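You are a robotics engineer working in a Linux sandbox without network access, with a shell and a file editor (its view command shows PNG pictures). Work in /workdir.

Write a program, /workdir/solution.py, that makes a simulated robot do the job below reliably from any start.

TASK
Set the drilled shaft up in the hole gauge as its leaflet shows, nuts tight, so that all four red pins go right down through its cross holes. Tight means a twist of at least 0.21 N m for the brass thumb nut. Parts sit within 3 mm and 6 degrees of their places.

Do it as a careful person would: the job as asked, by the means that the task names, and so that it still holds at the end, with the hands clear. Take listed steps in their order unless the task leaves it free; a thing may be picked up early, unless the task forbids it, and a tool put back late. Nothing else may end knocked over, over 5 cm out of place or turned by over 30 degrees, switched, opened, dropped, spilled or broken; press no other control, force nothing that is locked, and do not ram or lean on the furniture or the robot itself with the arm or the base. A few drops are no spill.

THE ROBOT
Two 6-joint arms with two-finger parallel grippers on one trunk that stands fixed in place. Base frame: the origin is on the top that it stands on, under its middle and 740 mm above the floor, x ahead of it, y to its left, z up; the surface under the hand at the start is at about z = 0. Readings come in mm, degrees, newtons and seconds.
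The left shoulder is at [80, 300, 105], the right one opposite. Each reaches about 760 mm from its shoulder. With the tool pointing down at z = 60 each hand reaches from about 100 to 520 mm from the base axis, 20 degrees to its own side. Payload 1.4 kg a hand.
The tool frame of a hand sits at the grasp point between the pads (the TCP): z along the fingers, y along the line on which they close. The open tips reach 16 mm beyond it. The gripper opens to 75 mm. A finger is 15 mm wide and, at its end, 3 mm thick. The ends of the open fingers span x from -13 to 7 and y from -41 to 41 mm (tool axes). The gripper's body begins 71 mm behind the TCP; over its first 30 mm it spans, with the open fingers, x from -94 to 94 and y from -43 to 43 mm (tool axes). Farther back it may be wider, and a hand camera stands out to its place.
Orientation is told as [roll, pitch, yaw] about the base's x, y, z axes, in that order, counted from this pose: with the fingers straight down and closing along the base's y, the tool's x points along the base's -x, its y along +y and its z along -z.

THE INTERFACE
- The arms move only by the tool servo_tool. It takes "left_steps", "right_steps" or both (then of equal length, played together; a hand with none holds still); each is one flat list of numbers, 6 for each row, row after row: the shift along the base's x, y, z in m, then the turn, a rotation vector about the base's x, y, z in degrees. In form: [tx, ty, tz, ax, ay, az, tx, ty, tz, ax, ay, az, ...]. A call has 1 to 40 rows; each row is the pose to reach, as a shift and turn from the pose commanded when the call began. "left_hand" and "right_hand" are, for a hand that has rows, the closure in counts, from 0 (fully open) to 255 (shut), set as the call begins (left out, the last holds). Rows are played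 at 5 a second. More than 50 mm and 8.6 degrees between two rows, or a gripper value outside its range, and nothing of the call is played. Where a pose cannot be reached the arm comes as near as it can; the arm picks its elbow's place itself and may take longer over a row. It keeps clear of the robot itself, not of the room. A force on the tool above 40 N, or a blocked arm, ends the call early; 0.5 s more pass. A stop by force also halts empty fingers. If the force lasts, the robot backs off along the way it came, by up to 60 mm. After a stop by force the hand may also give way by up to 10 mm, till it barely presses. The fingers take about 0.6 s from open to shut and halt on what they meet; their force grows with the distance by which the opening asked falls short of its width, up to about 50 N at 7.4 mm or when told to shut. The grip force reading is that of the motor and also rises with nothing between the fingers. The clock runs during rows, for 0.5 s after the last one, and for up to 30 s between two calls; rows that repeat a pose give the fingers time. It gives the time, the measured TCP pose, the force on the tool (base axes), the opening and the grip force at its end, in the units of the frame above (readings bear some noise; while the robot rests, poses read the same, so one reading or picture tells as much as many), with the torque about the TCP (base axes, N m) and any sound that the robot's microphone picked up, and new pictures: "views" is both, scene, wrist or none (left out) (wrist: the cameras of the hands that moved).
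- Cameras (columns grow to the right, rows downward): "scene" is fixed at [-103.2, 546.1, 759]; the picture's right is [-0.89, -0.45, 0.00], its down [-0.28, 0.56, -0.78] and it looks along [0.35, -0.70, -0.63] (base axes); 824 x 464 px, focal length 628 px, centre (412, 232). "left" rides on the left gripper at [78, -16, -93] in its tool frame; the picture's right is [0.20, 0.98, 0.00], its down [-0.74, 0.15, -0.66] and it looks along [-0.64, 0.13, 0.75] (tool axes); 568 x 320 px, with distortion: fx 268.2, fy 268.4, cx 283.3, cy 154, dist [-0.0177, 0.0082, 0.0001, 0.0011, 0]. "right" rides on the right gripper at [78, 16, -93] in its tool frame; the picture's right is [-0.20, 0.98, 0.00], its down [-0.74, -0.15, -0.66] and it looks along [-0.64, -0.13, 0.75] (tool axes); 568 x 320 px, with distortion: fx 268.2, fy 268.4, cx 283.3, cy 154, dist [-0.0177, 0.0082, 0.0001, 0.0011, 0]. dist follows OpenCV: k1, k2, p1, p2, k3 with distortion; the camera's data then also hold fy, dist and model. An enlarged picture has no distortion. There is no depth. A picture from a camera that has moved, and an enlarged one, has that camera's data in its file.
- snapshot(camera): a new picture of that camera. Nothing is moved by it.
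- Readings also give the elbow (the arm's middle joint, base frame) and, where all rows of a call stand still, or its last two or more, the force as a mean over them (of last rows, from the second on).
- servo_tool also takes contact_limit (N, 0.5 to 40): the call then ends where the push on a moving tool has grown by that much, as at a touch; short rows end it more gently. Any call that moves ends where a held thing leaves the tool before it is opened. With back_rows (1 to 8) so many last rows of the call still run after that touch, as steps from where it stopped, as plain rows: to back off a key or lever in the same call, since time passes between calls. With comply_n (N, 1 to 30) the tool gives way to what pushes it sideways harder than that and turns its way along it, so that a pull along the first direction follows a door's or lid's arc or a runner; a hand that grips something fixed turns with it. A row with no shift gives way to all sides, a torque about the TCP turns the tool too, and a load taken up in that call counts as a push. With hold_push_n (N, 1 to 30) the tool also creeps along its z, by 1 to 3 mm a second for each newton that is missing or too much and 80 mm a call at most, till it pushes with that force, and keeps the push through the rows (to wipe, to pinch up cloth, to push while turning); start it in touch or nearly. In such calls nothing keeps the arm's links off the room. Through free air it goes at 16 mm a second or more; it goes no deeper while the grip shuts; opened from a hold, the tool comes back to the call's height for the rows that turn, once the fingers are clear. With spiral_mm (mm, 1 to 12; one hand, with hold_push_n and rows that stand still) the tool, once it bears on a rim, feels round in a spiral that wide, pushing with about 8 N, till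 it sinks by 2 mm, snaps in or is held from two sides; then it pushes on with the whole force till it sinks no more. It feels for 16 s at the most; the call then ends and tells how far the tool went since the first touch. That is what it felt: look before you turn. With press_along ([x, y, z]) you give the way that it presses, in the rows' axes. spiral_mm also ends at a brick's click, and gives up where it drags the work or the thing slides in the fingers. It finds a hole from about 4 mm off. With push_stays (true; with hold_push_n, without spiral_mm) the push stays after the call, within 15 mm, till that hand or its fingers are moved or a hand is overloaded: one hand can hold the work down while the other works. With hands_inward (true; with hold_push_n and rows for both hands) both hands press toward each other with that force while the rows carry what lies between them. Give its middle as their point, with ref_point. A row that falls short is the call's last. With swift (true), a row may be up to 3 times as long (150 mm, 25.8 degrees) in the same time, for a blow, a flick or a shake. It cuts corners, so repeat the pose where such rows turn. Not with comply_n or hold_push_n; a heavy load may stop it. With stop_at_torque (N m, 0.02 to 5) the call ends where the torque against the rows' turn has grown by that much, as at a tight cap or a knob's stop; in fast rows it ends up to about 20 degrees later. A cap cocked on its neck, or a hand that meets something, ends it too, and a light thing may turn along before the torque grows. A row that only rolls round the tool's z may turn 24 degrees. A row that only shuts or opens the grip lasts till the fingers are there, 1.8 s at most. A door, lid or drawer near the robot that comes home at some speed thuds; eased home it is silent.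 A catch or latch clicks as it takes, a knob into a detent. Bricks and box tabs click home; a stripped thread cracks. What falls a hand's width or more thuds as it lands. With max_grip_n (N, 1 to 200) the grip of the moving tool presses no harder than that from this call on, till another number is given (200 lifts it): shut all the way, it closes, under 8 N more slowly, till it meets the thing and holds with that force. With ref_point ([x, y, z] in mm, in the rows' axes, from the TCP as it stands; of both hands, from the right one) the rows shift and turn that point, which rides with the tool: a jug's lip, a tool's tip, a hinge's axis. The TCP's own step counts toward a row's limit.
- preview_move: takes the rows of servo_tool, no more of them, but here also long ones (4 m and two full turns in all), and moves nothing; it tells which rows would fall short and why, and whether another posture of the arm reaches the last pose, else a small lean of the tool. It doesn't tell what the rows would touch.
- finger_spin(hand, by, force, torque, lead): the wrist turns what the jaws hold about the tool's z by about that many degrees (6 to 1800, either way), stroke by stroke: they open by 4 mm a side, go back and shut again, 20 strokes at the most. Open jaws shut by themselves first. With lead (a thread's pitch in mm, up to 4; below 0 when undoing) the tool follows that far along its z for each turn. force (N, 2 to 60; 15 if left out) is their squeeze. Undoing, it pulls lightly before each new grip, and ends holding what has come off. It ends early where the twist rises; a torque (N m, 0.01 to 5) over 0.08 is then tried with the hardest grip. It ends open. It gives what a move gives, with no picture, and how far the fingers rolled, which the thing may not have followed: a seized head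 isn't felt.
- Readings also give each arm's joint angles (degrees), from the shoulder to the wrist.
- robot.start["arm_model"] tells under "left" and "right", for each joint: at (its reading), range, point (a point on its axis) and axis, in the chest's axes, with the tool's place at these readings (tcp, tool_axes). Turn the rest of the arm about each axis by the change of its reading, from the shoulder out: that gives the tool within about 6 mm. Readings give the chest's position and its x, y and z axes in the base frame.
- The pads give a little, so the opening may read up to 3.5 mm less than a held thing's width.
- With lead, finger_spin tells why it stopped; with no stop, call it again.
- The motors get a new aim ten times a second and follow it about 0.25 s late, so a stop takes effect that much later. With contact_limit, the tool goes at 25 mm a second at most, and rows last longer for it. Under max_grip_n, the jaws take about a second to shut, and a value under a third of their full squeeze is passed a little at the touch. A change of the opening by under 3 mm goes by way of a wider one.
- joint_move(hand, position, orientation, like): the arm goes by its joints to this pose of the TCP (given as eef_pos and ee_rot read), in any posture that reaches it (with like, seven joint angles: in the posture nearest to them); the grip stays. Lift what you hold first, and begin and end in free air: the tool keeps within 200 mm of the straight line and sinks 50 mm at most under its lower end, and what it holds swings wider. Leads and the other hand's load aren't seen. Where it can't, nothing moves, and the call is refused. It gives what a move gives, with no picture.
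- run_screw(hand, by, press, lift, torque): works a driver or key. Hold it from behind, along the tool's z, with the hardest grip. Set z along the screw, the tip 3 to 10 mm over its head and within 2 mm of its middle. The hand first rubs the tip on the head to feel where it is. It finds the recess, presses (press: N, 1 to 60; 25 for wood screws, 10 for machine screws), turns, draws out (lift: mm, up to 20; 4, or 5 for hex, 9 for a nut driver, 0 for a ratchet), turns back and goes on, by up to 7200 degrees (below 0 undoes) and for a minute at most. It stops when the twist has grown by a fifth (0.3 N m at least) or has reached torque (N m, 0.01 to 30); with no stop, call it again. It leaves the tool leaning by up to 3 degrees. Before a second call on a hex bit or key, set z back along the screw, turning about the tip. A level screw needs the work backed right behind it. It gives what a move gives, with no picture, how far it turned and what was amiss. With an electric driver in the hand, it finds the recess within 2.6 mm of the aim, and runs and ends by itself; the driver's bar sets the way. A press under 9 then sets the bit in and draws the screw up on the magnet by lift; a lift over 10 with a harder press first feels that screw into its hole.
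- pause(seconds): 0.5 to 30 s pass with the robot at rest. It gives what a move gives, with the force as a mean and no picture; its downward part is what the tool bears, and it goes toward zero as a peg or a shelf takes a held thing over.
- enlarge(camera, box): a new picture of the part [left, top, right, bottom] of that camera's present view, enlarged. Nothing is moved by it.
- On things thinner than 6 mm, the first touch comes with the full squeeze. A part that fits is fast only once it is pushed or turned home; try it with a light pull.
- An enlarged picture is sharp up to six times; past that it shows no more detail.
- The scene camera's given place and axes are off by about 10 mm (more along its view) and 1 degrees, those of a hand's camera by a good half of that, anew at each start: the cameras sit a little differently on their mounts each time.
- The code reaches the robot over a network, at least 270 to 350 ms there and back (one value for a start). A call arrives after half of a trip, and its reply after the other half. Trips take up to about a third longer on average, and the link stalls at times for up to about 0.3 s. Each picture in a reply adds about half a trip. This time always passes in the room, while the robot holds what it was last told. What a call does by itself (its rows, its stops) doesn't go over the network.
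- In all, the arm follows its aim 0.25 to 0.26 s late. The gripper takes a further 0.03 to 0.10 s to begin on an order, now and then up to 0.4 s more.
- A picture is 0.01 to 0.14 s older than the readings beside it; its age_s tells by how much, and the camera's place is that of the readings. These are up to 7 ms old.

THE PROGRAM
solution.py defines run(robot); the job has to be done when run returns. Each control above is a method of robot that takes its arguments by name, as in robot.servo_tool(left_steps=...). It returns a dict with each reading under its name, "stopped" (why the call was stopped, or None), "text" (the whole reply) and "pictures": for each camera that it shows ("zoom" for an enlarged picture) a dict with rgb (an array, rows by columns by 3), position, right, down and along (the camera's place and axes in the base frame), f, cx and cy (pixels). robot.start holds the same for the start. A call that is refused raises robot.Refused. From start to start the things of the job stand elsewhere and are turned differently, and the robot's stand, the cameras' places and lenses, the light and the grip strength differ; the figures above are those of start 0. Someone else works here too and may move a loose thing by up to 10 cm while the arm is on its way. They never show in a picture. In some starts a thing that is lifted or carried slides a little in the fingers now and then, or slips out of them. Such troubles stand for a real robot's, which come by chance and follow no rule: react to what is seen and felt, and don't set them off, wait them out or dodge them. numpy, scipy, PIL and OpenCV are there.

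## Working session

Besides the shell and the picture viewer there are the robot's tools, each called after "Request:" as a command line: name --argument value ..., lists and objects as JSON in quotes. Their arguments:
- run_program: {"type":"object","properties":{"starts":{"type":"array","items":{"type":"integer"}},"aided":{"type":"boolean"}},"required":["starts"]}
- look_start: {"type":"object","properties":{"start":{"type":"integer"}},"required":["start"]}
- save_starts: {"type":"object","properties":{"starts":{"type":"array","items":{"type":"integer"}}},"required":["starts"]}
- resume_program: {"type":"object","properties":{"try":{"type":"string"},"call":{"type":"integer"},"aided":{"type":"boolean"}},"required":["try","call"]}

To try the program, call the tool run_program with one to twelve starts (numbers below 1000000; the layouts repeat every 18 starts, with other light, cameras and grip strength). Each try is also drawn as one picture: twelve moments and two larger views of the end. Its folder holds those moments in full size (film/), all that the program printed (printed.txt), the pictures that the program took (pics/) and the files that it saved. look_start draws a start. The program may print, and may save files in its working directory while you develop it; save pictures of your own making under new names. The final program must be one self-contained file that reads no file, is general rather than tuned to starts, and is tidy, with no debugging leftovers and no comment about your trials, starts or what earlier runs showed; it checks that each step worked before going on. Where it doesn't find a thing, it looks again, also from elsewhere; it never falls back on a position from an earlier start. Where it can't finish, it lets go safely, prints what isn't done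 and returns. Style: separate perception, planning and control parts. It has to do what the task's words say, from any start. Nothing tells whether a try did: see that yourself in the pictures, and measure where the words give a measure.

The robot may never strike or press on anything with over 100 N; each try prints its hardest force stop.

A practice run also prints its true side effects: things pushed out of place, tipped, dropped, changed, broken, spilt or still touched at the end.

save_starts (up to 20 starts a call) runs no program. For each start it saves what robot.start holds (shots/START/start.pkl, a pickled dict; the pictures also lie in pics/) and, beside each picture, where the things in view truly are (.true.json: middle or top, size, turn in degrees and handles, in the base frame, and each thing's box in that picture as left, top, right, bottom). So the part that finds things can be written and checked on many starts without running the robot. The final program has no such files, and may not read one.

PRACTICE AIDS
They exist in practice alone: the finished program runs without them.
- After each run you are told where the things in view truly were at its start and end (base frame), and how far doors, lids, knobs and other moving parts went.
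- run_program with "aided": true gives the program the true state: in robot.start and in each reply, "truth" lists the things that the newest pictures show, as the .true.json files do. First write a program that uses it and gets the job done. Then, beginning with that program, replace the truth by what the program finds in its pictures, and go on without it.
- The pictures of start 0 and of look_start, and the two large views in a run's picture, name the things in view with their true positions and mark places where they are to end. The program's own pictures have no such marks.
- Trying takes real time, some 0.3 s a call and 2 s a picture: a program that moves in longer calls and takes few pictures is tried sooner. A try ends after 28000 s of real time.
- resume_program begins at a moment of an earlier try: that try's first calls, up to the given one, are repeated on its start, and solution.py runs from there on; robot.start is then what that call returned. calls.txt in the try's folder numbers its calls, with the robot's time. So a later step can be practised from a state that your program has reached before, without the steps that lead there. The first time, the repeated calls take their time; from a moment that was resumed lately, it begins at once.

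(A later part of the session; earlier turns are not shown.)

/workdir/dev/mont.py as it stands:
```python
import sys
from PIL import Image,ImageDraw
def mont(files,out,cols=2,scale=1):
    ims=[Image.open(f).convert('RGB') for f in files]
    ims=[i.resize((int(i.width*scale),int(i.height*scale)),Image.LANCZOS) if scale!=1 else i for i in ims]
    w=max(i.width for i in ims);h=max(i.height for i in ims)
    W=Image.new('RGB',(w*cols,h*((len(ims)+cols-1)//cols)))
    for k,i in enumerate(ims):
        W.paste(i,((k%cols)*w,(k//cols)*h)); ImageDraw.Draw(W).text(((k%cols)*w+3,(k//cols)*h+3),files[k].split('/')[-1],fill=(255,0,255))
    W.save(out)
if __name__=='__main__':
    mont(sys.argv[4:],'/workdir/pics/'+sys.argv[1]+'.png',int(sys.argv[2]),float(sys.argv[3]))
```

Request:
run_program --starts '[11,4,0,12]'

```text
start 11: the program ran to its end; ended at 238 s after 98 calls; force stops 0; side effects: none; picture: runs/005_start11/film.png
truly, at the start (base frame, mm): vee block middle [159.0, -168.0, 15.0], turned -79.0 degrees; vee block middle [193.0, -325.0, 15.0], turned 65.0 degrees; drilled shaft middle [450.0, 94.0, 21.0], turned -89.0 degrees; gauge bar middle [434.0, -146.0, 6.0], turned 80.0 degrees; check pin middle [279.0, 176.0, 30.0], turned 63.0 degrees; check pin middle [318.0, 156.0, 30.0], turned 63.0 degrees; check pin middle [259.0, 137.0, 30.0], turned 63.0 degrees; check pin middle [383.0, 51.0, 7.0], turned 51.0 degrees; brass thumb nut middle [240.0, -221.0, 8.0], turned 164.0 degrees; brass thumb nut middle [310.0, -228.0, 8.0], turned 129.0 degrees; long pillar middle [382.0, 256.0, 52.0], turned 90.0 degrees; roller shaft middle [382.0, 368.0, 75.0], turned 90.0 degrees; thumb nut middle [322.0, 256.0, 16.0], turned 90.0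 degrees; toothed pulley middle [322.0, 368.0, 15.0], turned 90.0 degrees; kitting board middle [292.0, 312.0, 17.0], turned -90.0 degrees; feed roller middle [262.0, 312.0, 19.0], turned 90.0 degrees
truly, at the end (base frame, mm): vee block middle [159.0, -168.0, 15.0], turned -79.0 degrees; vee block middle [193.0, -325.0, 15.0], turned 65.0 degrees; drilled shaft middle [450.0, 94.0, 21.0], turned -89.0 degrees; gauge bar middle [434.0, -146.0, 6.0], turned 80.0 degrees; check pin middle [279.0, 176.0, 30.0], turned 63.0 degrees; check pin middle [318.0, 156.0, 30.0], turned 63.0 degrees; check pin middle [259.0, 137.0, 30.0], turned 63.0 degrees; check pin middle [383.0, 51.0, 7.0], turned 51.0 degrees; brass thumb nut middle [240.0, -221.0, 8.0], turned 164.0 degrees; brass thumb nut middle [310.0, -228.0, 8.0], turned 129.0 degrees; roller shaft middle [382.0, 368.0, 75.0], turned 90.0 degrees; long pillar middle [382.0, 256.0, 52.0], turned 90.0 degrees; toothed pulley middle [322.0, 368.0, 15.0], turned 90.0 degrees; short sleeve middle [262.0, 368.0, 23.0], turned 90.0 degrees; thumb nut middle [322.0, 256.0, 16.0], turned 90.0 degrees; feed roller middle [262.0, 312.0, 19.0], turned 90.0 degrees
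, -1.4, 0.4] w 74.9 None
t193.3(1.3s) cmd [252.82 -10.27 155.37] err [-0.52  0.87  1.33] [-0.57  0.24  0.49] q [ 64.4  22.4  70.4  79.1  97.3 -25.8] F [-1.2, 2.7, -2.7] w 74.9 None
t197.1(2.1s) cmd [186.68 -22.36 141.21] err [ 0.22 -0.44 -1.81] [ 0.33  0.43 -0.33] q [ 70.9   9.3  90.8  67.2 107.7  59.7] F [0.8, -0.6, 0.3] w 74.9 None
t199.6(1.6s) cmd [245.02 -16.36 155.27] err [-0.62  1.66 -0.07] [ 0.06 -0.58 -0.25] q [50.3 13.1 84.6 69.9 82.6 60.8] F [-1.6, 1.4, -1.0] w 74.9 None
t202.4(2.1s) cmd [216.03  55.44 156.9 ] err [ 1.37 -0.24 -0.4 ] [0.33 0.19 0.8 ] q [ 50.5  -6.8 104.8  60.   82.   14.7] F [1.2, -1.8, 0.6] w 74.9 None
t204.9(1.4s) cmd [230.4   -6.76 154.94] err [-0.8   1.36  0.36] [-0.51  0.17  0.5 ] q [64.3 13.2 82.4 69.6 95.6 -5.3] F [-0.6, 3.6, -1.3] w 74.9 None
t206.6(1.3s) cmd [235.22 -12.5  152.49] err [-1.22  2.1  -0.19] [-0.09  0.64  0.78] q [ 64.7  14.9  81.1  69.6  95.7 -10.4] F [-1.4, 2.9, -0.9] w 74.9 None
t211.0(2.3s) cmd [278.65 -28.42 156.95] err [-2.25  1.02  0.05] [ 0.19 -0.72 -0.67] q [41.9 21.9 77.  73.5 68.1 65.6] F [-2.8, 1.0, -1.6] w 74.9 None
t213.5(1.7s) cmd [206.2  -83.68 158.59] err [ 0.8   0.58 -6.49] [ 0.67  0.52 -0.31] q [ 69.3  20.6  73.8  76.6 105.  103.8] F [0.2, 1.0, -0.4] w 74.9 None
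t216.4(1.7s) cmd [209.74 -33.88 142.38] err [-0.74 -1.42 -2.58] [ 0.64 -0.05  0.04] q [ 66.3  18.5  78.5  74.  102.6  54.1] F [0.0, -3.4, 1.4] w 74.9 None
t219.4(1.6s) cmd [287.49 -13.37 179.14] err [-1.09  0.97 -0.04] [ 0.06 -0.88 -0.51] q [38.5 23.  71.1 82.4 67.2 72.4] F [-2.3, 1.8, -0.8] w 74.9 None
t223.2(2.4s) cmd [196.42  23.14 148.23] err [ 0.18 -1.54  0.57] [0.27 0.57 0.46] q [ 65.   -2.2 101.6  59.6  97.9  22.8] F [1.1, -1.0, 1.2] w 74.9 None
t226.7(1.2s) cmd [370.   354.66 224.03] err [-0.2  -0.56 -7.03] [-0.24  0.87  0.54] q [-9.8 -9.7 96.  59.6 90.3  0.6] F [0.6, -0.9, -2.1] w 74.9 None
t228.6(1.1s) cmd [370.   354.66 224.03] err [-0.1  -0.36 -6.93] [-0.24  0.87  0.64] q [-9.9 -9.7 96.  59.6 90.3  0.7] F [0.5, -0.2, -2.1] w 74.9 None
zoom 0.5s
t231.4(0.9s) cmd [370.   354.66 224.03] err [-0.3  -0.86 -5.93] [-0.14  0.79  0.5 ] q [-9.8 -9.8 96.  59.6 90.4  0.6] F [0.1, -0.5, 0.3] w 46.0 None
zoom 0.4s
t234.1(0.9s) cmd [370.   354.66 224.03] err [-0.7  -0.86 -5.43] [-0.31  0.76  0.49] q [-9.9 -9.8 95.8 59.8 90.2  0.6] F [-0.4, -0.1, -1.7] w 21.7 None
zoom 0.5s
t236.9(1.0s) cmd [370.   354.66 224.03] err [-0.9  -0.86 -4.53] [-0.17  0.48  0.34] q [ -9.8 -10.   95.8  59.7  90.2   0.5] F [0.5, 0.2, -0.2] w 0.0 None
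zoom 0.6s

start 4: the program ran to its end; ended at 240 s after 98 calls; force stops 0; side effects: none; picture: runs/005_start4/film.png
truly, at the start (base frame, mm): vee block middle [372.0, -48.0, 15.0], turned 106.0 degrees; vee block middle [239.0, -249.0, 15.0], turned -15.0 degrees; drilled shaft middle [427.0, 65.0, 21.0], turned -90.0 degrees; gauge bar middle [427.0, -190.0, 6.0], turned -90.0 degrees; check pin middle [117.0, 136.0, 7.0], turned -96.0 degrees; check pin middle [369.0, 157.0, 30.0], turned 81.0 degrees; check pin middle [319.0, 120.0, 30.0], turned 81.0 degrees; check pin middle [363.0, 114.0, 30.0], turned 81.0 degrees; brass thumb nut middle [348.0, -259.0, 8.0], turned 134.0 degrees; brass thumb nut middle [284.0, -318.0, 8.0], turned -166.0 degrees; long pillar middle [382.0, 256.0, 52.0], turned 90.0 degrees; roller shaft middle [382.0, 368.0, 75.0], turned 90.0 degrees; thumb nut middle [322.0, 256.0, 16.0], turned 90.0 degrees; toothed pulley middle [322.0, 368.0, 15.0], turned 90.0 degrees; kitting board middle [292.0, 312.0, 17.0], turned -90.0 degrees; feed roller middle [262.0, 312.0, 19.0], turned 90.0 degrees
truly, at the end (base frame, mm): vee block middle [372.0, -48.0, 15.0], turned 106.0 degrees; vee block middle [239.0, -249.0, 15.0], turned -15.0 degrees; gauge bar middle [427.0, -190.0, 6.0], turned -90.0 degrees; check pin middle [117.0, 136.0, 7.0], turned -96.0 degrees; check pin middle [363.0, 114.0, 30.0], turned 81.0 degrees; brass thumb nut middle [348.0, -259.0, 8.0], turned 134.0 degrees; brass thumb nut middle [284.0, -318.0, 8.0], turned -166.0 degrees; roller shaft middle [382.0, 368.0, 75.0], turned 90.0 degrees; long pillar middle [382.0, 256.0, 52.0], turned 90.0 degrees; toothed pulley middle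 [322.0, 368.0, 15.0], turned 90.0 degrees; short sleeve middle [262.0, 368.0, 23.0], turned 90.0 degrees; thumb nut middle [322.0, 256.0, 16.0], turned 90.0 degrees; feed roller middle [262.0, 312.0, 19.0], turned 90.0 degrees; kitting board middle [292.0, 312.0, 17.0], turned -90.0 degrees; bronze bush middle [202.0, 368.0, 17.0], turned 90.0 degrees; feed roller middle [202.0, 312.0, 19.0], turned 90.0 degrees
8, 0.9] w 75.0 None
t194.8(1.5s) cmd [252.82 -10.27 155.37] err [-0.92  1.77  1.23] [-0.77  0.24  0.49] q [ 64.4  22.   71.2  78.6  97.1 -25.8] F [-1.1, 2.5, -1.8] w 75.0 None
t198.7(2.0s) cmd [186.68 -22.36 141.21] err [ 0.32 -0.94 -2.61] [ 0.43  0.52 -0.09] q [ 70.9   9.5  90.6  67.3 107.7  60. ] F [1.6, -2.5, 1.7] w 75.0 None
t201.1(1.3s) cmd [245.02 -16.36 155.27] err [-1.02  0.96  1.03] [ 0.25 -0.54 -0.35] q [50.4 13.4 84.  70.4 82.7 60.8] F [-0.3, 0.7, -0.1] w 75.0 None
t204.0(1.8s) cmd [216.03  55.44 156.9 ] err [ 2.37 -1.24  0.1 ] [0.31 0.33 0.57] q [ 50.4  -6.4 104.4  60.1  81.7  14.4] F [1.8, -1.0, 2.6] w 75.0 None
t206.4(1.6s) cmd [230.4   -6.76 154.94] err [0.4  0.66 0.96] [-0.64  0.22  0.67] q [64.1 13.4 82.1 69.7 95.5 -5.3] F [-1.0, 2.5, -1.4] w 75.0 None
t208.2(1.3s) cmd [235.22 -12.5  152.49] err [-0.32  3.4   0.51] [-0.06  0.54  0.61] q [ 64.5  14.7  81.2  69.7  95.8 -10.7] F [-0.2, 1.8, -2.0] w 75.0 None
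t212.7(2.6s) cmd [278.65 -28.42 156.95] err [-0.95  1.82  0.35] [ 0.21 -0.5  -0.4 ] q [41.6 22.  76.9 73.7 68.  65.6] F [-1.6, 0.9, 0.0] w 75.0 None
t215.1(1.3s) cmd [206.2  -83.68 158.59] err [ 0.2   0.08 -4.29] [ 0.31  0.5  -0.47] q [ 69.3  20.4  73.7  76.6 104.9 103.8] F [0.0, 1.0, -1.3] w 75.0 None
t218.0(1.6s) cmd [209.74 -33.88 142.38] err [-0.54 -1.42 -2.38] [0.56 0.07 0.01] q [ 66.2  18.5  78.5  74.  102.4  54. ] F [0.7, -2.9, 1.5] w 75.0 None
t221.1(2.0s) cmd [287.49 -13.37 179.14] err [-0.99 -0.03 -0.34] [ 0.03 -0.66 -0.44] q [38.6 23.2 70.9 82.3 67.  72.6] F [-2.3, 1.0, -1.0] w 75.0 None
t225.0(2.3s) cmd [196.42  23.14 148.23] err [ 1.48 -1.04 -0.63] [0.2  0.63 0.52] q [ 64.7  -2.3 101.9  59.2  97.8  22.7] F [2.5, -2.7, 2.1] w 75.0 None
t228.4(1.4s) cmd [370.   354.66 224.03] err [ 0.6   0.94 -4.33] [0.06 0.62 0.21] q [-10.1  -9.6  95.6  59.7  90.2   0. ] F [1.7, -0.3, 2.1] w 75.0 None
t230.3(1.1s) cmd [370.   354.66 224.03] err [ 0.1   1.84 -4.03] [0.07 0.52 0.31] q [-10.2  -9.7  95.6  59.7  90.1   0. ] F [0.9, -0.7, -0.2] w 75.0 None
zoom 0.5s
t233.2(0.8s) cmd [370.   354.66 224.03] err [ 0.1   1.74 -3.83] [0.07 0.52 0.21] q [-10.2  -9.7  95.5  59.7  90.2  -0.1] F [-0.1, 0.5, -0.1] w 46.1 None
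zoom 0.4s
t235.9(0.9s) cmd [370.   354.66 224.03] err [ 0.1   1.84 -3.73] [0.07 0.52 0.21] q [-10.2  -9.7  95.5  59.7  90.2  -0.1] F [0.4, -0.1, 0.1] w 21.5 None
zoom 0.5s
t238.8(1.1s) cmd [370.   354.66 224.03] err [-0.6   1.04 -3.73] [-0.19  0.58  0.04] q [-10.3  -9.7  95.5  59.9  89.8  -0.2] F [-1.5, -0.5, -1.1] w 0.1 None
zoom 0.4s

start 0: the program ran to its end; ended at 157 s after 64 calls; force stops 0; side effects: none; picture: runs/005_start0/film.png
truly, at the start (base frame, mm): vee block middle [157.0, -589.0, 15.0], turned -4.0 degrees; vee block middle [190.0, -242.0, 15.0], turned -93.0 degrees; drilled shaft middle [424.0, -240.0, 21.0], turned -82.0 degrees; gauge bar middle [404.0, -483.0, 6.0], turned -99.0 degrees; check pin middle [225.0, -142.0, 7.0], turned 175.0 degrees; check pin middle [372.0, -124.0, 7.0], turned -177.0 degrees; check pin middle [276.0, -177.0, 30.0], turned 96.0 degrees; check pin middle [372.0, -155.0, 7.0], turned 88.0 degrees; brass thumb nut middle [296.0, -565.0, 8.0], turned 57.0 degrees; brass thumb nut middle [350.0, -641.0, 8.0], turned 47.0 degrees; roller shaft middle [382.0, 352.0, 75.0], turned 90.0 degrees; single shaft rest middle [424.0, -240.0, 12.0], turned -82.0 degrees; toothed pulley middle [322.0, 352.0, 15.0], turned 90.0 degrees; top plate middle [382.0, 210.0, 5.0], turned -90.0 degrees; hole gauge base middle [287.0, -360.0, 39.0], turned -90.0 degrees; long pillar middle [382.0, 464.0, 52.0], turned 90.0 degrees
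truly, at the end (base frame, mm): vee block middle [157.0, -589.0, 15.0], turned -4.0 degrees; vee block middle [190.0, -242.0, 15.0], turned -93.0 degrees; drilled shaft middle [424.0, -240.0, 21.0], turned -82.0 degrees; gauge bar middle [404.0, -483.0, 6.0], turned -99.0 degrees; check pin middle [225.0, -142.0, 7.0], turned 175.0 degrees; check pin middle [372.0, -124.0, 7.0], turned -177.0 degrees; check pin middle [276.0, -177.0, 30.0], turned 96.0 degrees; check pin middle [372.0, -155.0, 7.0], turned 88.0 degrees; brass thumb nut middle [296.0, -565.0, 8.0], turned 57.0 degrees; brass thumb nut middle [350.0, -641.0, 8.0], turned 47.0 degrees; roller shaft middle [382.0, 352.0, 75.0], turned 90.0 degrees; toothed pulley middle [322.0, 352.0, 15.0], turned 90.0 degrees; top plate middle [382.0, 210.0, 5.0], turned -90.0 degrees; long pillar middle [382.0, 464.0, 52.0], turned 90.0 degrees; kitting board middle [292.0, 408.0, 17.0], turned -90.0 degrees; feed roller leaflet middle [570.0, 210.0, 133.0], turned -90.0 degrees
.6] F [-1.6, 0.9, -2.0] w 75.0 None
t111.3(1.0s) cmd [ 253.55 -294.13  137.09] err [ 1.25  1.33 -0.29] [ 0.27 -0.27 -0.07] q [  3.4 -21.6 118.3  73.9 105.   65.2] F [1.1, -0.2, 0.8] w 75.0 None
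t116.8(1.9s) cmd [ 254.54 -319.27  144.91] err [ 1.16  0.37 -0.71] [ 0.84 -0.8  -0.72] q [ 22.8 -17.8 120.5  75.9 110.7 -57.2] F [-0.4, -0.4, 1.1] w 75.0 None
zoom 0.6s
zoom 0.5s
t122.5(1.7s) cmd [ 198.99 -323.07  141.4 ] err [-0.69 -0.03  0.4 ] [-0.43  0.31  0.64] q [-14.8 -39.  126.3  72.   87.8   8.7] F [0.7, 0.3, 1.3] w 75.0 None
t124.9(1.1s) cmd [ 216.99 -320.06  163.21] err [-0.59  0.66 -3.21] [ 0.45 -0.21 -0.71] q [  2.6 -22.  113.9  80.7 100.    3.3] F [-0.6, 0.6, -1.4] w 75.0 None
t128.1(2.1s) cmd [ 200.95 -456.31  148.11] err [ 1.85 -2.39  1.09] [-0.78 -0.05 -0.45] q [ -54.1  -18.2  113.6   82.1   68.5 -109.7] F [0.7, 0.1, 0.2] w 75.0 None
t131.5(1.3s) cmd [ 228.85 -324.19  161.9 ] err [-0.95  0.59 -2.7 ] [0.53 0.23 0.31] q [  5.4 -15.6 110.8  82.3 103.7   0. ] F [-1.2, -0.5, -0.9] w 75.0 None
zoom 0.5s
zoom 0.6s
t135.5(1.2s) cmd [ 185.32 -317.06  149.99] err [-1.22  0.06  1.91] [-0.37  0.35  0.39] q [-10.1 -45.6 126.3  75.2  94.2  23.1] F [0.5, -0.2, 1.4] w 75.0 None
t137.5(0.9s) cmd [ 185.78 -302.14  146.7 ] err [-0.58  0.34 -0.9 ] [ 0.59 -0.19 -0.63] q [  2.5 -42.7 126.4  75.2  96.7  16.3] F [0.3, -1.2, 0.8] w 75.0 None
t139.9(1.1s) cmd [ 272.49 -346.29  136.02] err [-0.89 -1.51 -1.22] [-0.52 -0.15 -0.25] q [-18.2   1.9 101.9  81.5  85.5   9.8] F [-2.1, 1.1, -1.6] w 75.0 None
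t142.2(1.2s) cmd [ 225.09 -374.57  148.9 ] err [ 2.81 -2.03 -1.  ] [-0.61  0.03 -0.1 ] q [-36.2 -10.1 109.5  81.4  71.6 -21.2] F [1.1, -0.6, 0.8] w 75.0 None
zoom 0.6s
zoom 0.6s
t145.7(1.1s) cmd [ 370.   -354.66  224.03] err [-1.6   0.76  0.37] [0.17 0.48 0.26] q [-10.1  -9.8  94.6  60.8  89.7  -0.2] F [-2.8, -0.4, -3.5] w 75.0 None
t147.5(1.1s) cmd [ 370.   -354.66  224.03] err [-1.3   0.86  0.77] [0.15 0.38 0.26] q [-10.   -9.8  94.5  60.8  89.7  -0.2] F [-2.4, -0.5, -2.1] w 75.0 None
zoom 0.6s
t150.3(1.5s) cmd [ 370.   -354.66  224.03] err [-0.7   0.56  1.07] [0.13 0.28 0.16] q [-10.   -9.8  94.5  60.7  89.8  -0.1] F [-1.9, -0.4, -1.5] w 45.8 None
zoom 0.6s
t153.0(1.3s) cmd [ 370.   -354.66  224.03] err [-0.6   0.86  1.17] [0.21 0.27 0.21] q [-10.   -9.8  94.5  60.7  89.8  -0.1] F [-0.3, -1.6, -0.1] w 21.9 None
zoom 0.6s
t155.8(1.3s) cmd [ 370.   -354.66  224.03] err [-0.5   1.06  1.27] [0.21 0.27 0.01] q [-9.9 -9.8 94.4 60.7 89.9  0.1] F [-0.1, -1.0, -0.1] w 0.0 None
zoom 0.6s

start 12: the program ran to its end; ended at 225 s after 98 calls; force stops 0; side effects: none; picture: runs/005_start12/film.png
truly, at the start (base frame, mm): vee block middle [189.0, -52.0, 15.0], turned -35.0 degrees; vee block middle [181.0, -184.0, 15.0], turned -9.0 degrees; drilled shaft middle [427.0, 120.0, 21.0], turned -91.0 degrees; gauge bar middle [421.0, -112.0, 6.0], turned -88.0 degrees; check pin middle [161.0, 227.0, 7.0], turned -25.0 degrees; check pin middle [352.0, 238.0, 30.0], turned 90.0 degrees; check pin middle [307.0, 194.0, 30.0], turned 90.0 degrees; check pin middle [359.0, 156.0, 7.0], turned -87.0 degrees; brass thumb nut middle [350.0, -234.0, 8.0], turned 46.0 degrees; brass thumb nut middle [335.0, -170.0, 8.0], turned -95.0 degrees; long pillar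 middle [382.0, 306.0, 52.0], turned 90.0 degrees; thumb nut middle [322.0, 306.0, 16.0], turned 90.0 degrees; roller shaft middle [382.0, 418.0, 75.0], turned 90.0 degrees; pin holder middle [330.0, 216.0, 18.0], turned -90.0 degrees; kitting board middle [292.0, 362.0, 17.0], turned -90.0 degrees; toothed pulley middle [322.0, 418.0, 15.0], turned 90.0 degrees
truly, at the end (base frame, mm): vee block middle [189.0, -52.0, 15.0], turned -35.0 degrees; drilled shaft middle [427.0, 120.0, 21.0], turned -91.0 degrees; gauge bar middle [421.0, -112.0, 6.0], turned -88.0 degrees; check pin middle [161.0, 227.0, 7.0], turned -25.0 degrees; check pin middle [352.0, 238.0, 30.0], turned 90.0 degrees; check pin middle [307.0, 194.0, 30.0], turned 90.0 degrees; check pin middle [359.0, 156.0, 7.0], turned -87.0 degrees; brass thumb nut middle [335.0, -170.0, 8.0], turned -95.0 degrees; roller shaft middle [382.0, 418.0, 75.0], turned 90.0 degrees; long pillar middle [382.0, 306.0, 52.0], turned 90.0 degrees; thumb nut middle [322.0, 306.0, 16.0], turned 90.0 degrees; toothed pulley middle [322.0, 418.0, 15.0], turned 90.0 degrees; feed roller middle [262.0, 362.0, 19.0], turned 90.0 degrees; kitting board middle [292.0, 362.0, 17.0], turned -90.0 degrees; short sleeve middle [262.0, 418.0, 23.0], turned 90.0 degrees; pin holder middle [330.0, 216.0, 18.0], turned -90.0 degrees
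-1.5, 1.3] w 74.9 None
t184.8(1.5s) cmd [245.02  33.64 155.27] err [-0.92  1.26 -1.27] [ 0.24 -0.44  0.15] q [44.4  5.2 94.1 69.2 81.5 55.4] F [-1.9, 1.4, -1.0] w 74.9 None
t187.6(1.7s) cmd [216.03 105.44 156.9 ] err [ 0.67 -0.44 -0.2 ] [0.6  0.24 0.37] q [ 42.7 -14.1 110.5  63.2  79.1   6.9] F [-0.2, -2.0, 1.5] w 74.9 None
t189.9(1.6s) cmd [230.4   43.24 154.94] err [-0.9   0.26  0.76] [-0.42  0.2   0.4 ] q [60.4  3.5 93.6 68.  94.7 -9.2] F [-1.0, 2.2, -1.3] w 74.9 None
t191.5(1.0s) cmd [235.22  37.5  152.49] err [-1.82  3.6  -0.29] [0.01 0.66 0.38] q [ 60.7   4.4  93.4  67.5  94.7 -14.6] F [0.0, 1.8, -1.5] w 74.9 None
t195.9(2.0s) cmd [278.65  21.58 156.95] err [-0.55  2.22 -1.05] [ 0.17 -0.94 -0.65] q [35.5 15.3 86.1 73.5 67.5 58.7] F [-2.4, 0.7, -1.5] w 74.9 None
t198.3(1.4s) cmd [206.2  -33.68 158.59] err [ 0.2   0.98 -1.49] [ 0.53  0.54 -0.13] q [ 66.2   9.4  86.9  73.8 104.5 100.9] F [1.4, -3.2, 1.3] w 74.9 None
t201.1(1.7s) cmd [209.74  16.12 142.38] err [ 0.16 -0.52 -1.98] [0.6  0.27 0.11] q [ 62.3   8.   91.4  70.9 101.7  50.3] F [1.2, -2.2, -0.1] w 74.9 None
t204.1(1.8s) cmd [255.42  33.08 167.24] err [-1.32  1.02  0.06] [-0.11 -0.45  0.11] q [ 52.6  15.1  76.9  79.5  84.5 -11.7] F [-2.5, 1.3, -1.7] w 74.9 None
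t206.2(1.4s) cmd [196.42  73.14 148.23] err [ 0.58  0.86 -0.53] [ 0.28  0.56 -0.34] q [ 59.5 -12.4 110.7  59.9  95.6  17. ] F [1.2, -1.8, 2.2] w 74.9 None
t209.4(1.6s) cmd [239.2   -8.73 142.75] err [-0.5   1.33 -0.35] [-0.11 -0.52 -0.6 ] q [55.1 13.3 85.3 73.3 94.3 74.2] F [-1.0, 0.8, -1.0] w 74.9 None
t211.4(1.4s) cmd [210.95   6.74 148.95] err [ 0.75  0.36 -0.95] [0.36 0.59 0.75] q [ 60.9   8.9  88.7  73.6 100.1  63.4] F [1.8, -2.1, 0.8] w 74.9 None
t214.7(1.8s) cmd [370.   354.66 224.03] err [-1.4  -0.66 -1.43] [-0.11  0.59  0.2 ] q [-9.9 -9.9 95.  60.5 90.2  0.3] F [1.0, -0.4, 1.3] w 74.9 None
t216.6(1.7s) cmd [370.   354.66 224.03] err [-1.4  -0.36 -1.43] [-0.11  0.59  0.3 ] q [-9.9 -9.9 95.  60.4 90.2  0.3] F [1.6, -0.3, 0.7] w 74.9 None
zoom 0.7s
t219.2(1.2s) cmd [370.   354.66 224.03] err [-1.5  -0.46 -1.43] [-0.09  0.49  0.3 ] q [ -9.9 -10.   95.1  60.3  90.2   0.3] F [1.7, -0.3, 1.9] w 46.1 None
zoom 0.5s
t221.9(1.0s) cmd [370.   354.66 224.03] err [-1.6  -0.66 -1.43] [-0.07  0.39  0.2 ] q [ -9.9 -10.1  95.2  60.3  90.2   0.3] F [1.6, -0.7, 0.8] w 22.2 None
zoom 0.5s
t224.6(0.9s) cmd [370.   354.66 224.03] err [-1.7  -0.76 -1.53] [-0.07  0.39  0.2 ] q [ -9.8 -10.2  95.3  60.2  90.2   0.3] F [0.5, 0.0, 1.2] w 0.0 None
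zoom 0.4s
```

```bash
ls /workdir/runs
```

```text
002_start11
003_start11
004_start11
005_start0
005_start11
005_start12
005_start4
```

```bash
cd /workdir/runs/005_start4/pics; python3 /workdir/dev/mont.py a 3 1 $(ls *zoom.png | head -9) $(ls *_right.png | head -7|tail -6)
```

```text
(no output)
```

View /workdir/pics/a.png

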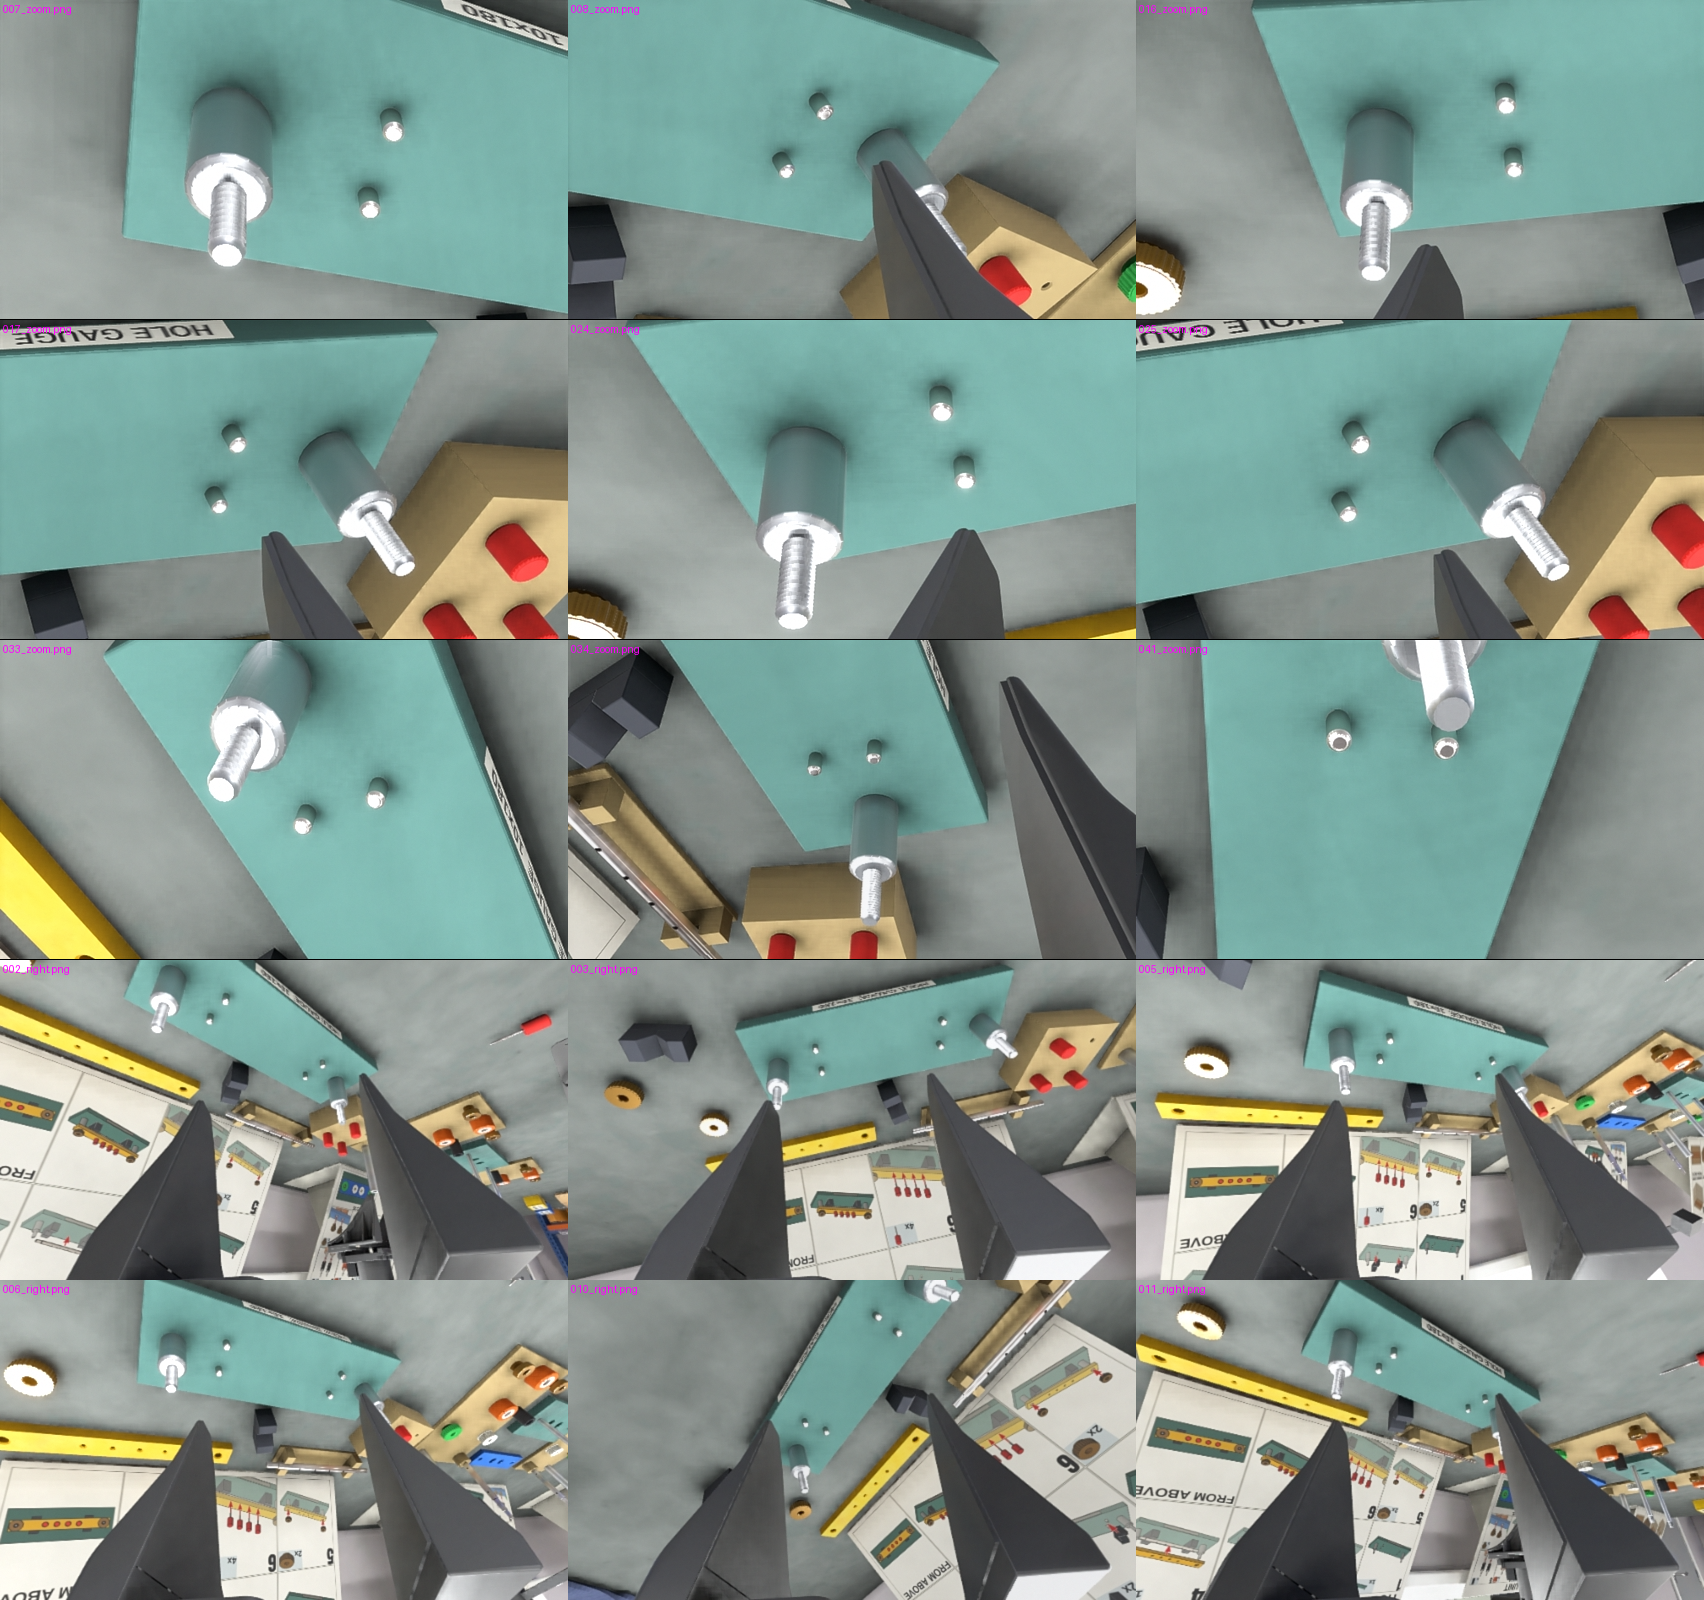

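```bash
cd /workdir; python3 - <<'EOF'
import pickle,cv2,numpy as np
log=pickle.load(open('runs/005_start0/log.pkl','rb'))
ims=[]
for e in log[-8:]:
    p=list(e['d']['pictures'].values())[0]
    print({k:v for k,v in p.items() if k not in('rgb',)} if len(ims)<2 else '',e['d'].get('right_gripper_width'))
    ims.append(p['rgb'])
def g(im,s=1.5):
    im=cv2.resize(im,None,fx=s,fy=s,interpolation=cv2.INTER_CUBIC)
    im=(255*(im/255.)**0.7).astype(np.uint8)
    for x in range(0,568,50): cv2.line(im,(int(x*s),0),(int(x*s),6),(255,0,0));cv2.putText(im,str(x),(int(x*s),16),0,.35,(255,0,0))
    for y in range(0,320,50): cv2.line(im,(0,int(y*s)),(6,int(y*s)),(255,0,0));cv2.putText(im,str(y),(8,int(y*s)),0,.35,(255,0,0))
    return im
W=np.vstack([np.hstack([g(ims[i]),g(ims[i+1])]) for i in (0,4,6)])
cv2.imwrite('pics/a.png',W[...,::-1])
EOF
```

```text
{'position': array([ 257.1, -317.8,  257.7]), 'right': array([0.3286, 0.9373, 0.1166]), 'down': array([ 0.2057, -0.1915,  0.9597]), 'along': array([ 0.9218, -0.2915, -0.2557]), 'f': 268.2, 'cx': 283.3, 'cy': 154.0, 'fy': 268.4, 'dist': array([-0.0177,  0.0082,  0.0001,  0.0011,  0.    ]), 'model': 'radial', 'age_s': 0.046} 75.0
{'position': array([ 257.1, -317.8,  257.7]), 'right': array([0.3286, 0.9373, 0.1166]), 'down': array([ 0.2056, -0.1915,  0.9597]), 'along': array([ 0.9218, -0.2915, -0.2556]), 'f': 531.9, 'cx': 283.0, 'cy': 167.4, 'age_s': 0.017} None
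 45.8
 None
 21.9
 None
 0.0
 NoneTraceback (most recent call last):
  File "<stdin>", line 14, in <module>
    return _nx.concatenate(arrs, 1, dtype=dtype, casting=casting)
           ~~~~~~~~~~~~~~~^^^^^^^^^^^^^^^^^^^^^^^^^^^^^^^^^^^^^^^
ValueError: all the input array dimensions except for the concatenation axis must match exactly, but along dimension 0, the array at index 0 has size 480 and the array at index 1 has size 478
```

View /workdir/pics/a.png

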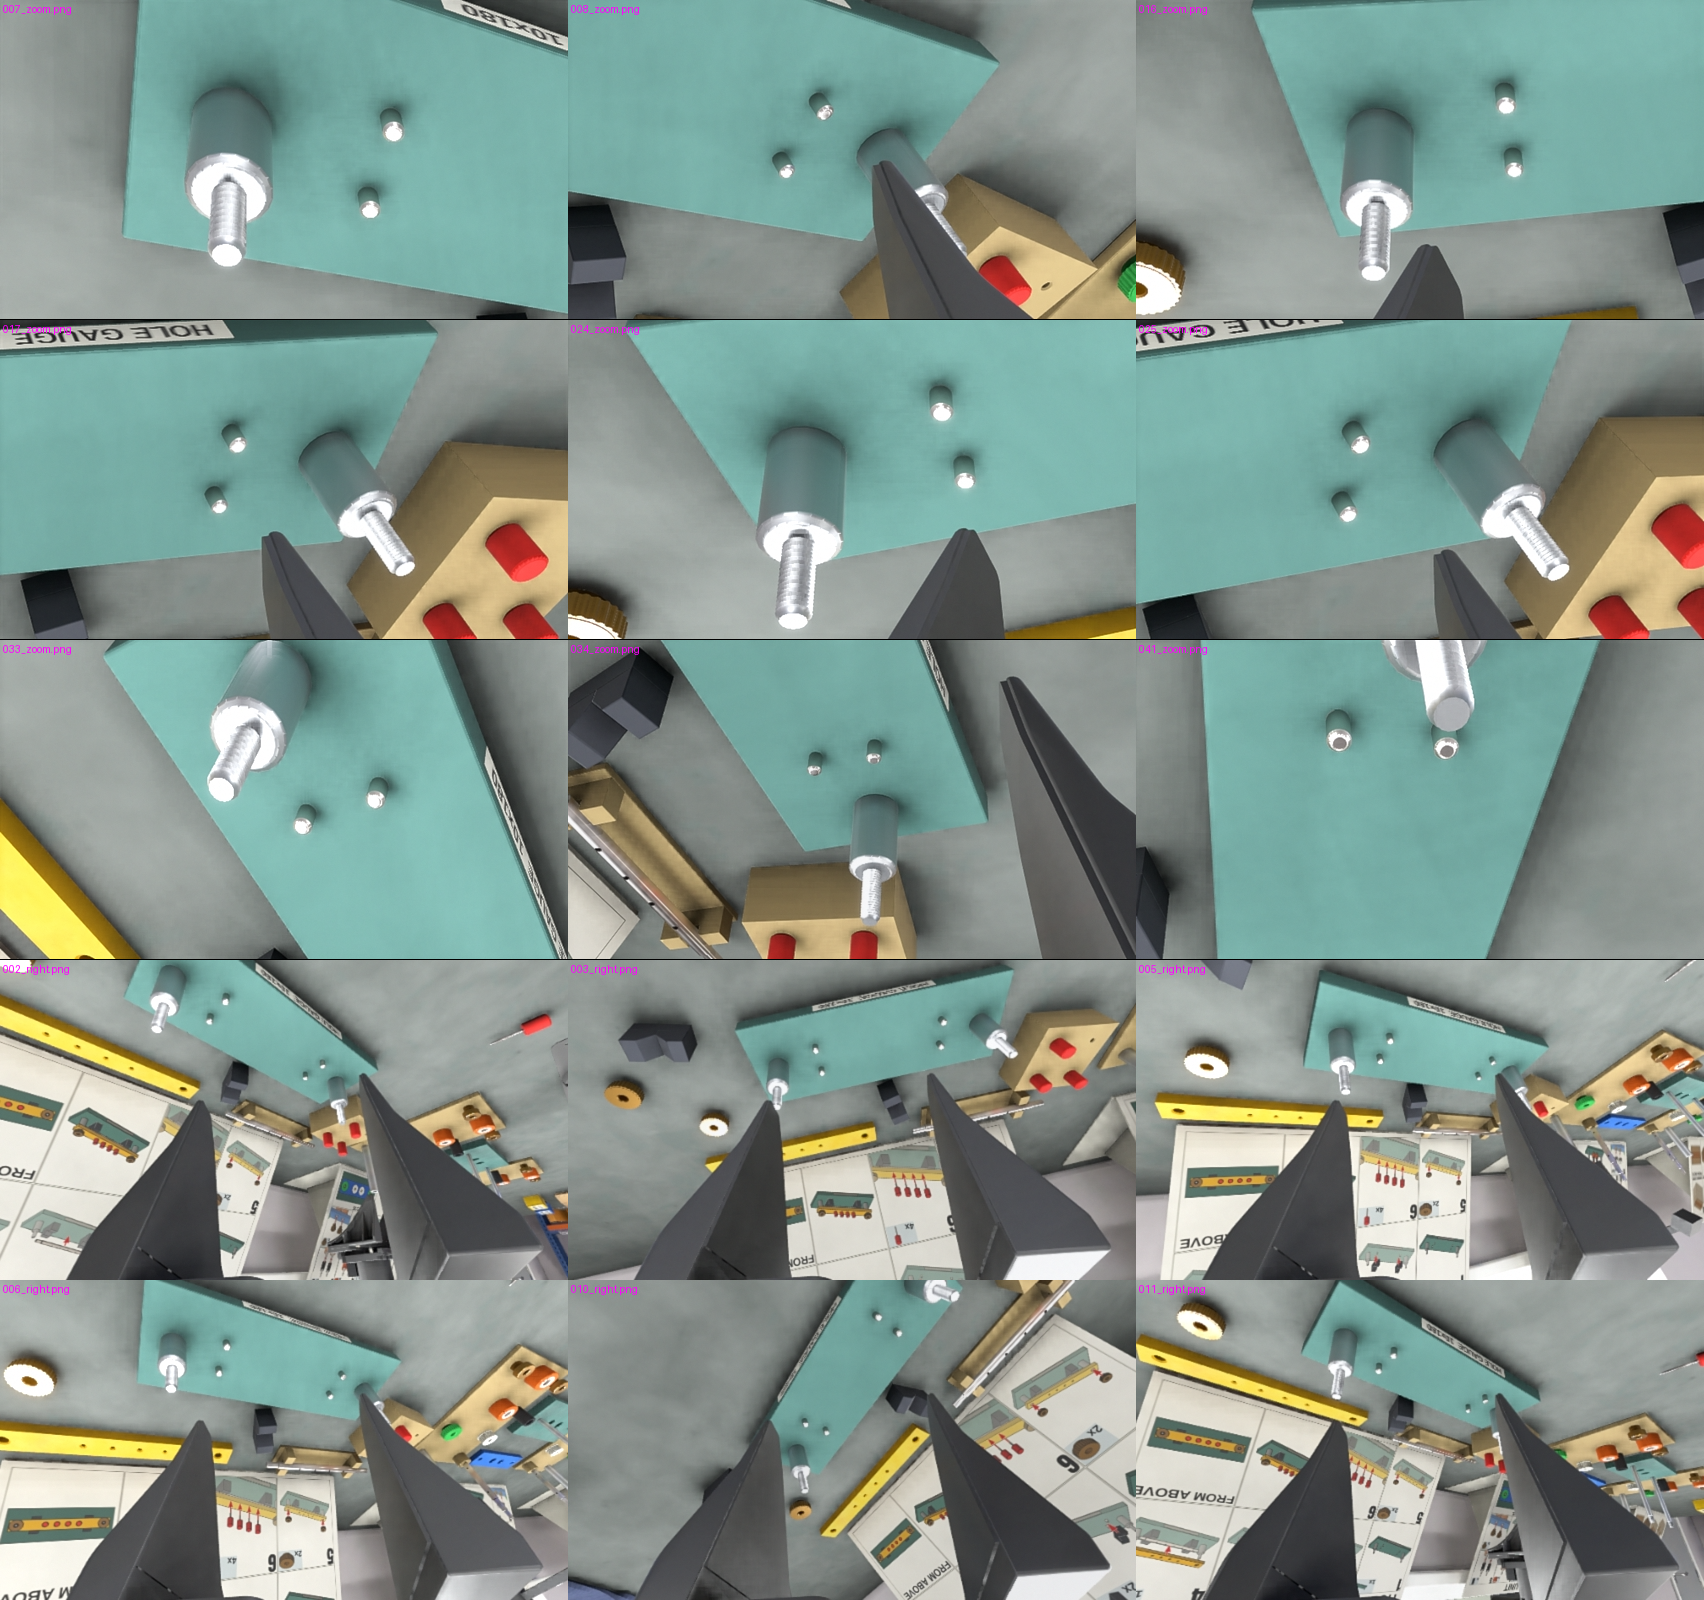

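```bash
cd /workdir; python3 - <<'EOF'
import pickle,cv2,numpy as np
log=pickle.load(open('runs/005_start0/log.pkl','rb'))
ims=[list(e['d']['pictures'].values())[0]['rgb'] for e in log[-8:]]
def g(im,s=1.5):
    im=cv2.resize(im[:319],None,fx=s,fy=s,interpolation=cv2.INTER_CUBIC)
    im=(255*(im/255.)**0.7).astype(np.uint8)
    for x in range(0,568,50): cv2.line(im,(int(x*s),0),(int(x*s),6),(255,0,0));cv2.putText(im,str(x),(int(x*s),16),0,.35,(255,0,0))
    for y in range(0,320,50): cv2.line(im,(0,int(y*s)),(6,int(y*s)),(255,0,0));cv2.putText(im,str(y),(8,int(y*s)),0,.35,(255,0,0))
    return im
W=np.vstack([np.hstack([g(ims[i]),g(ims[i+1])]) for i in (0,4)])
cv2.imwrite('pics/a.png',W[...,::-1])
EOF
```

```text
(no output)
```

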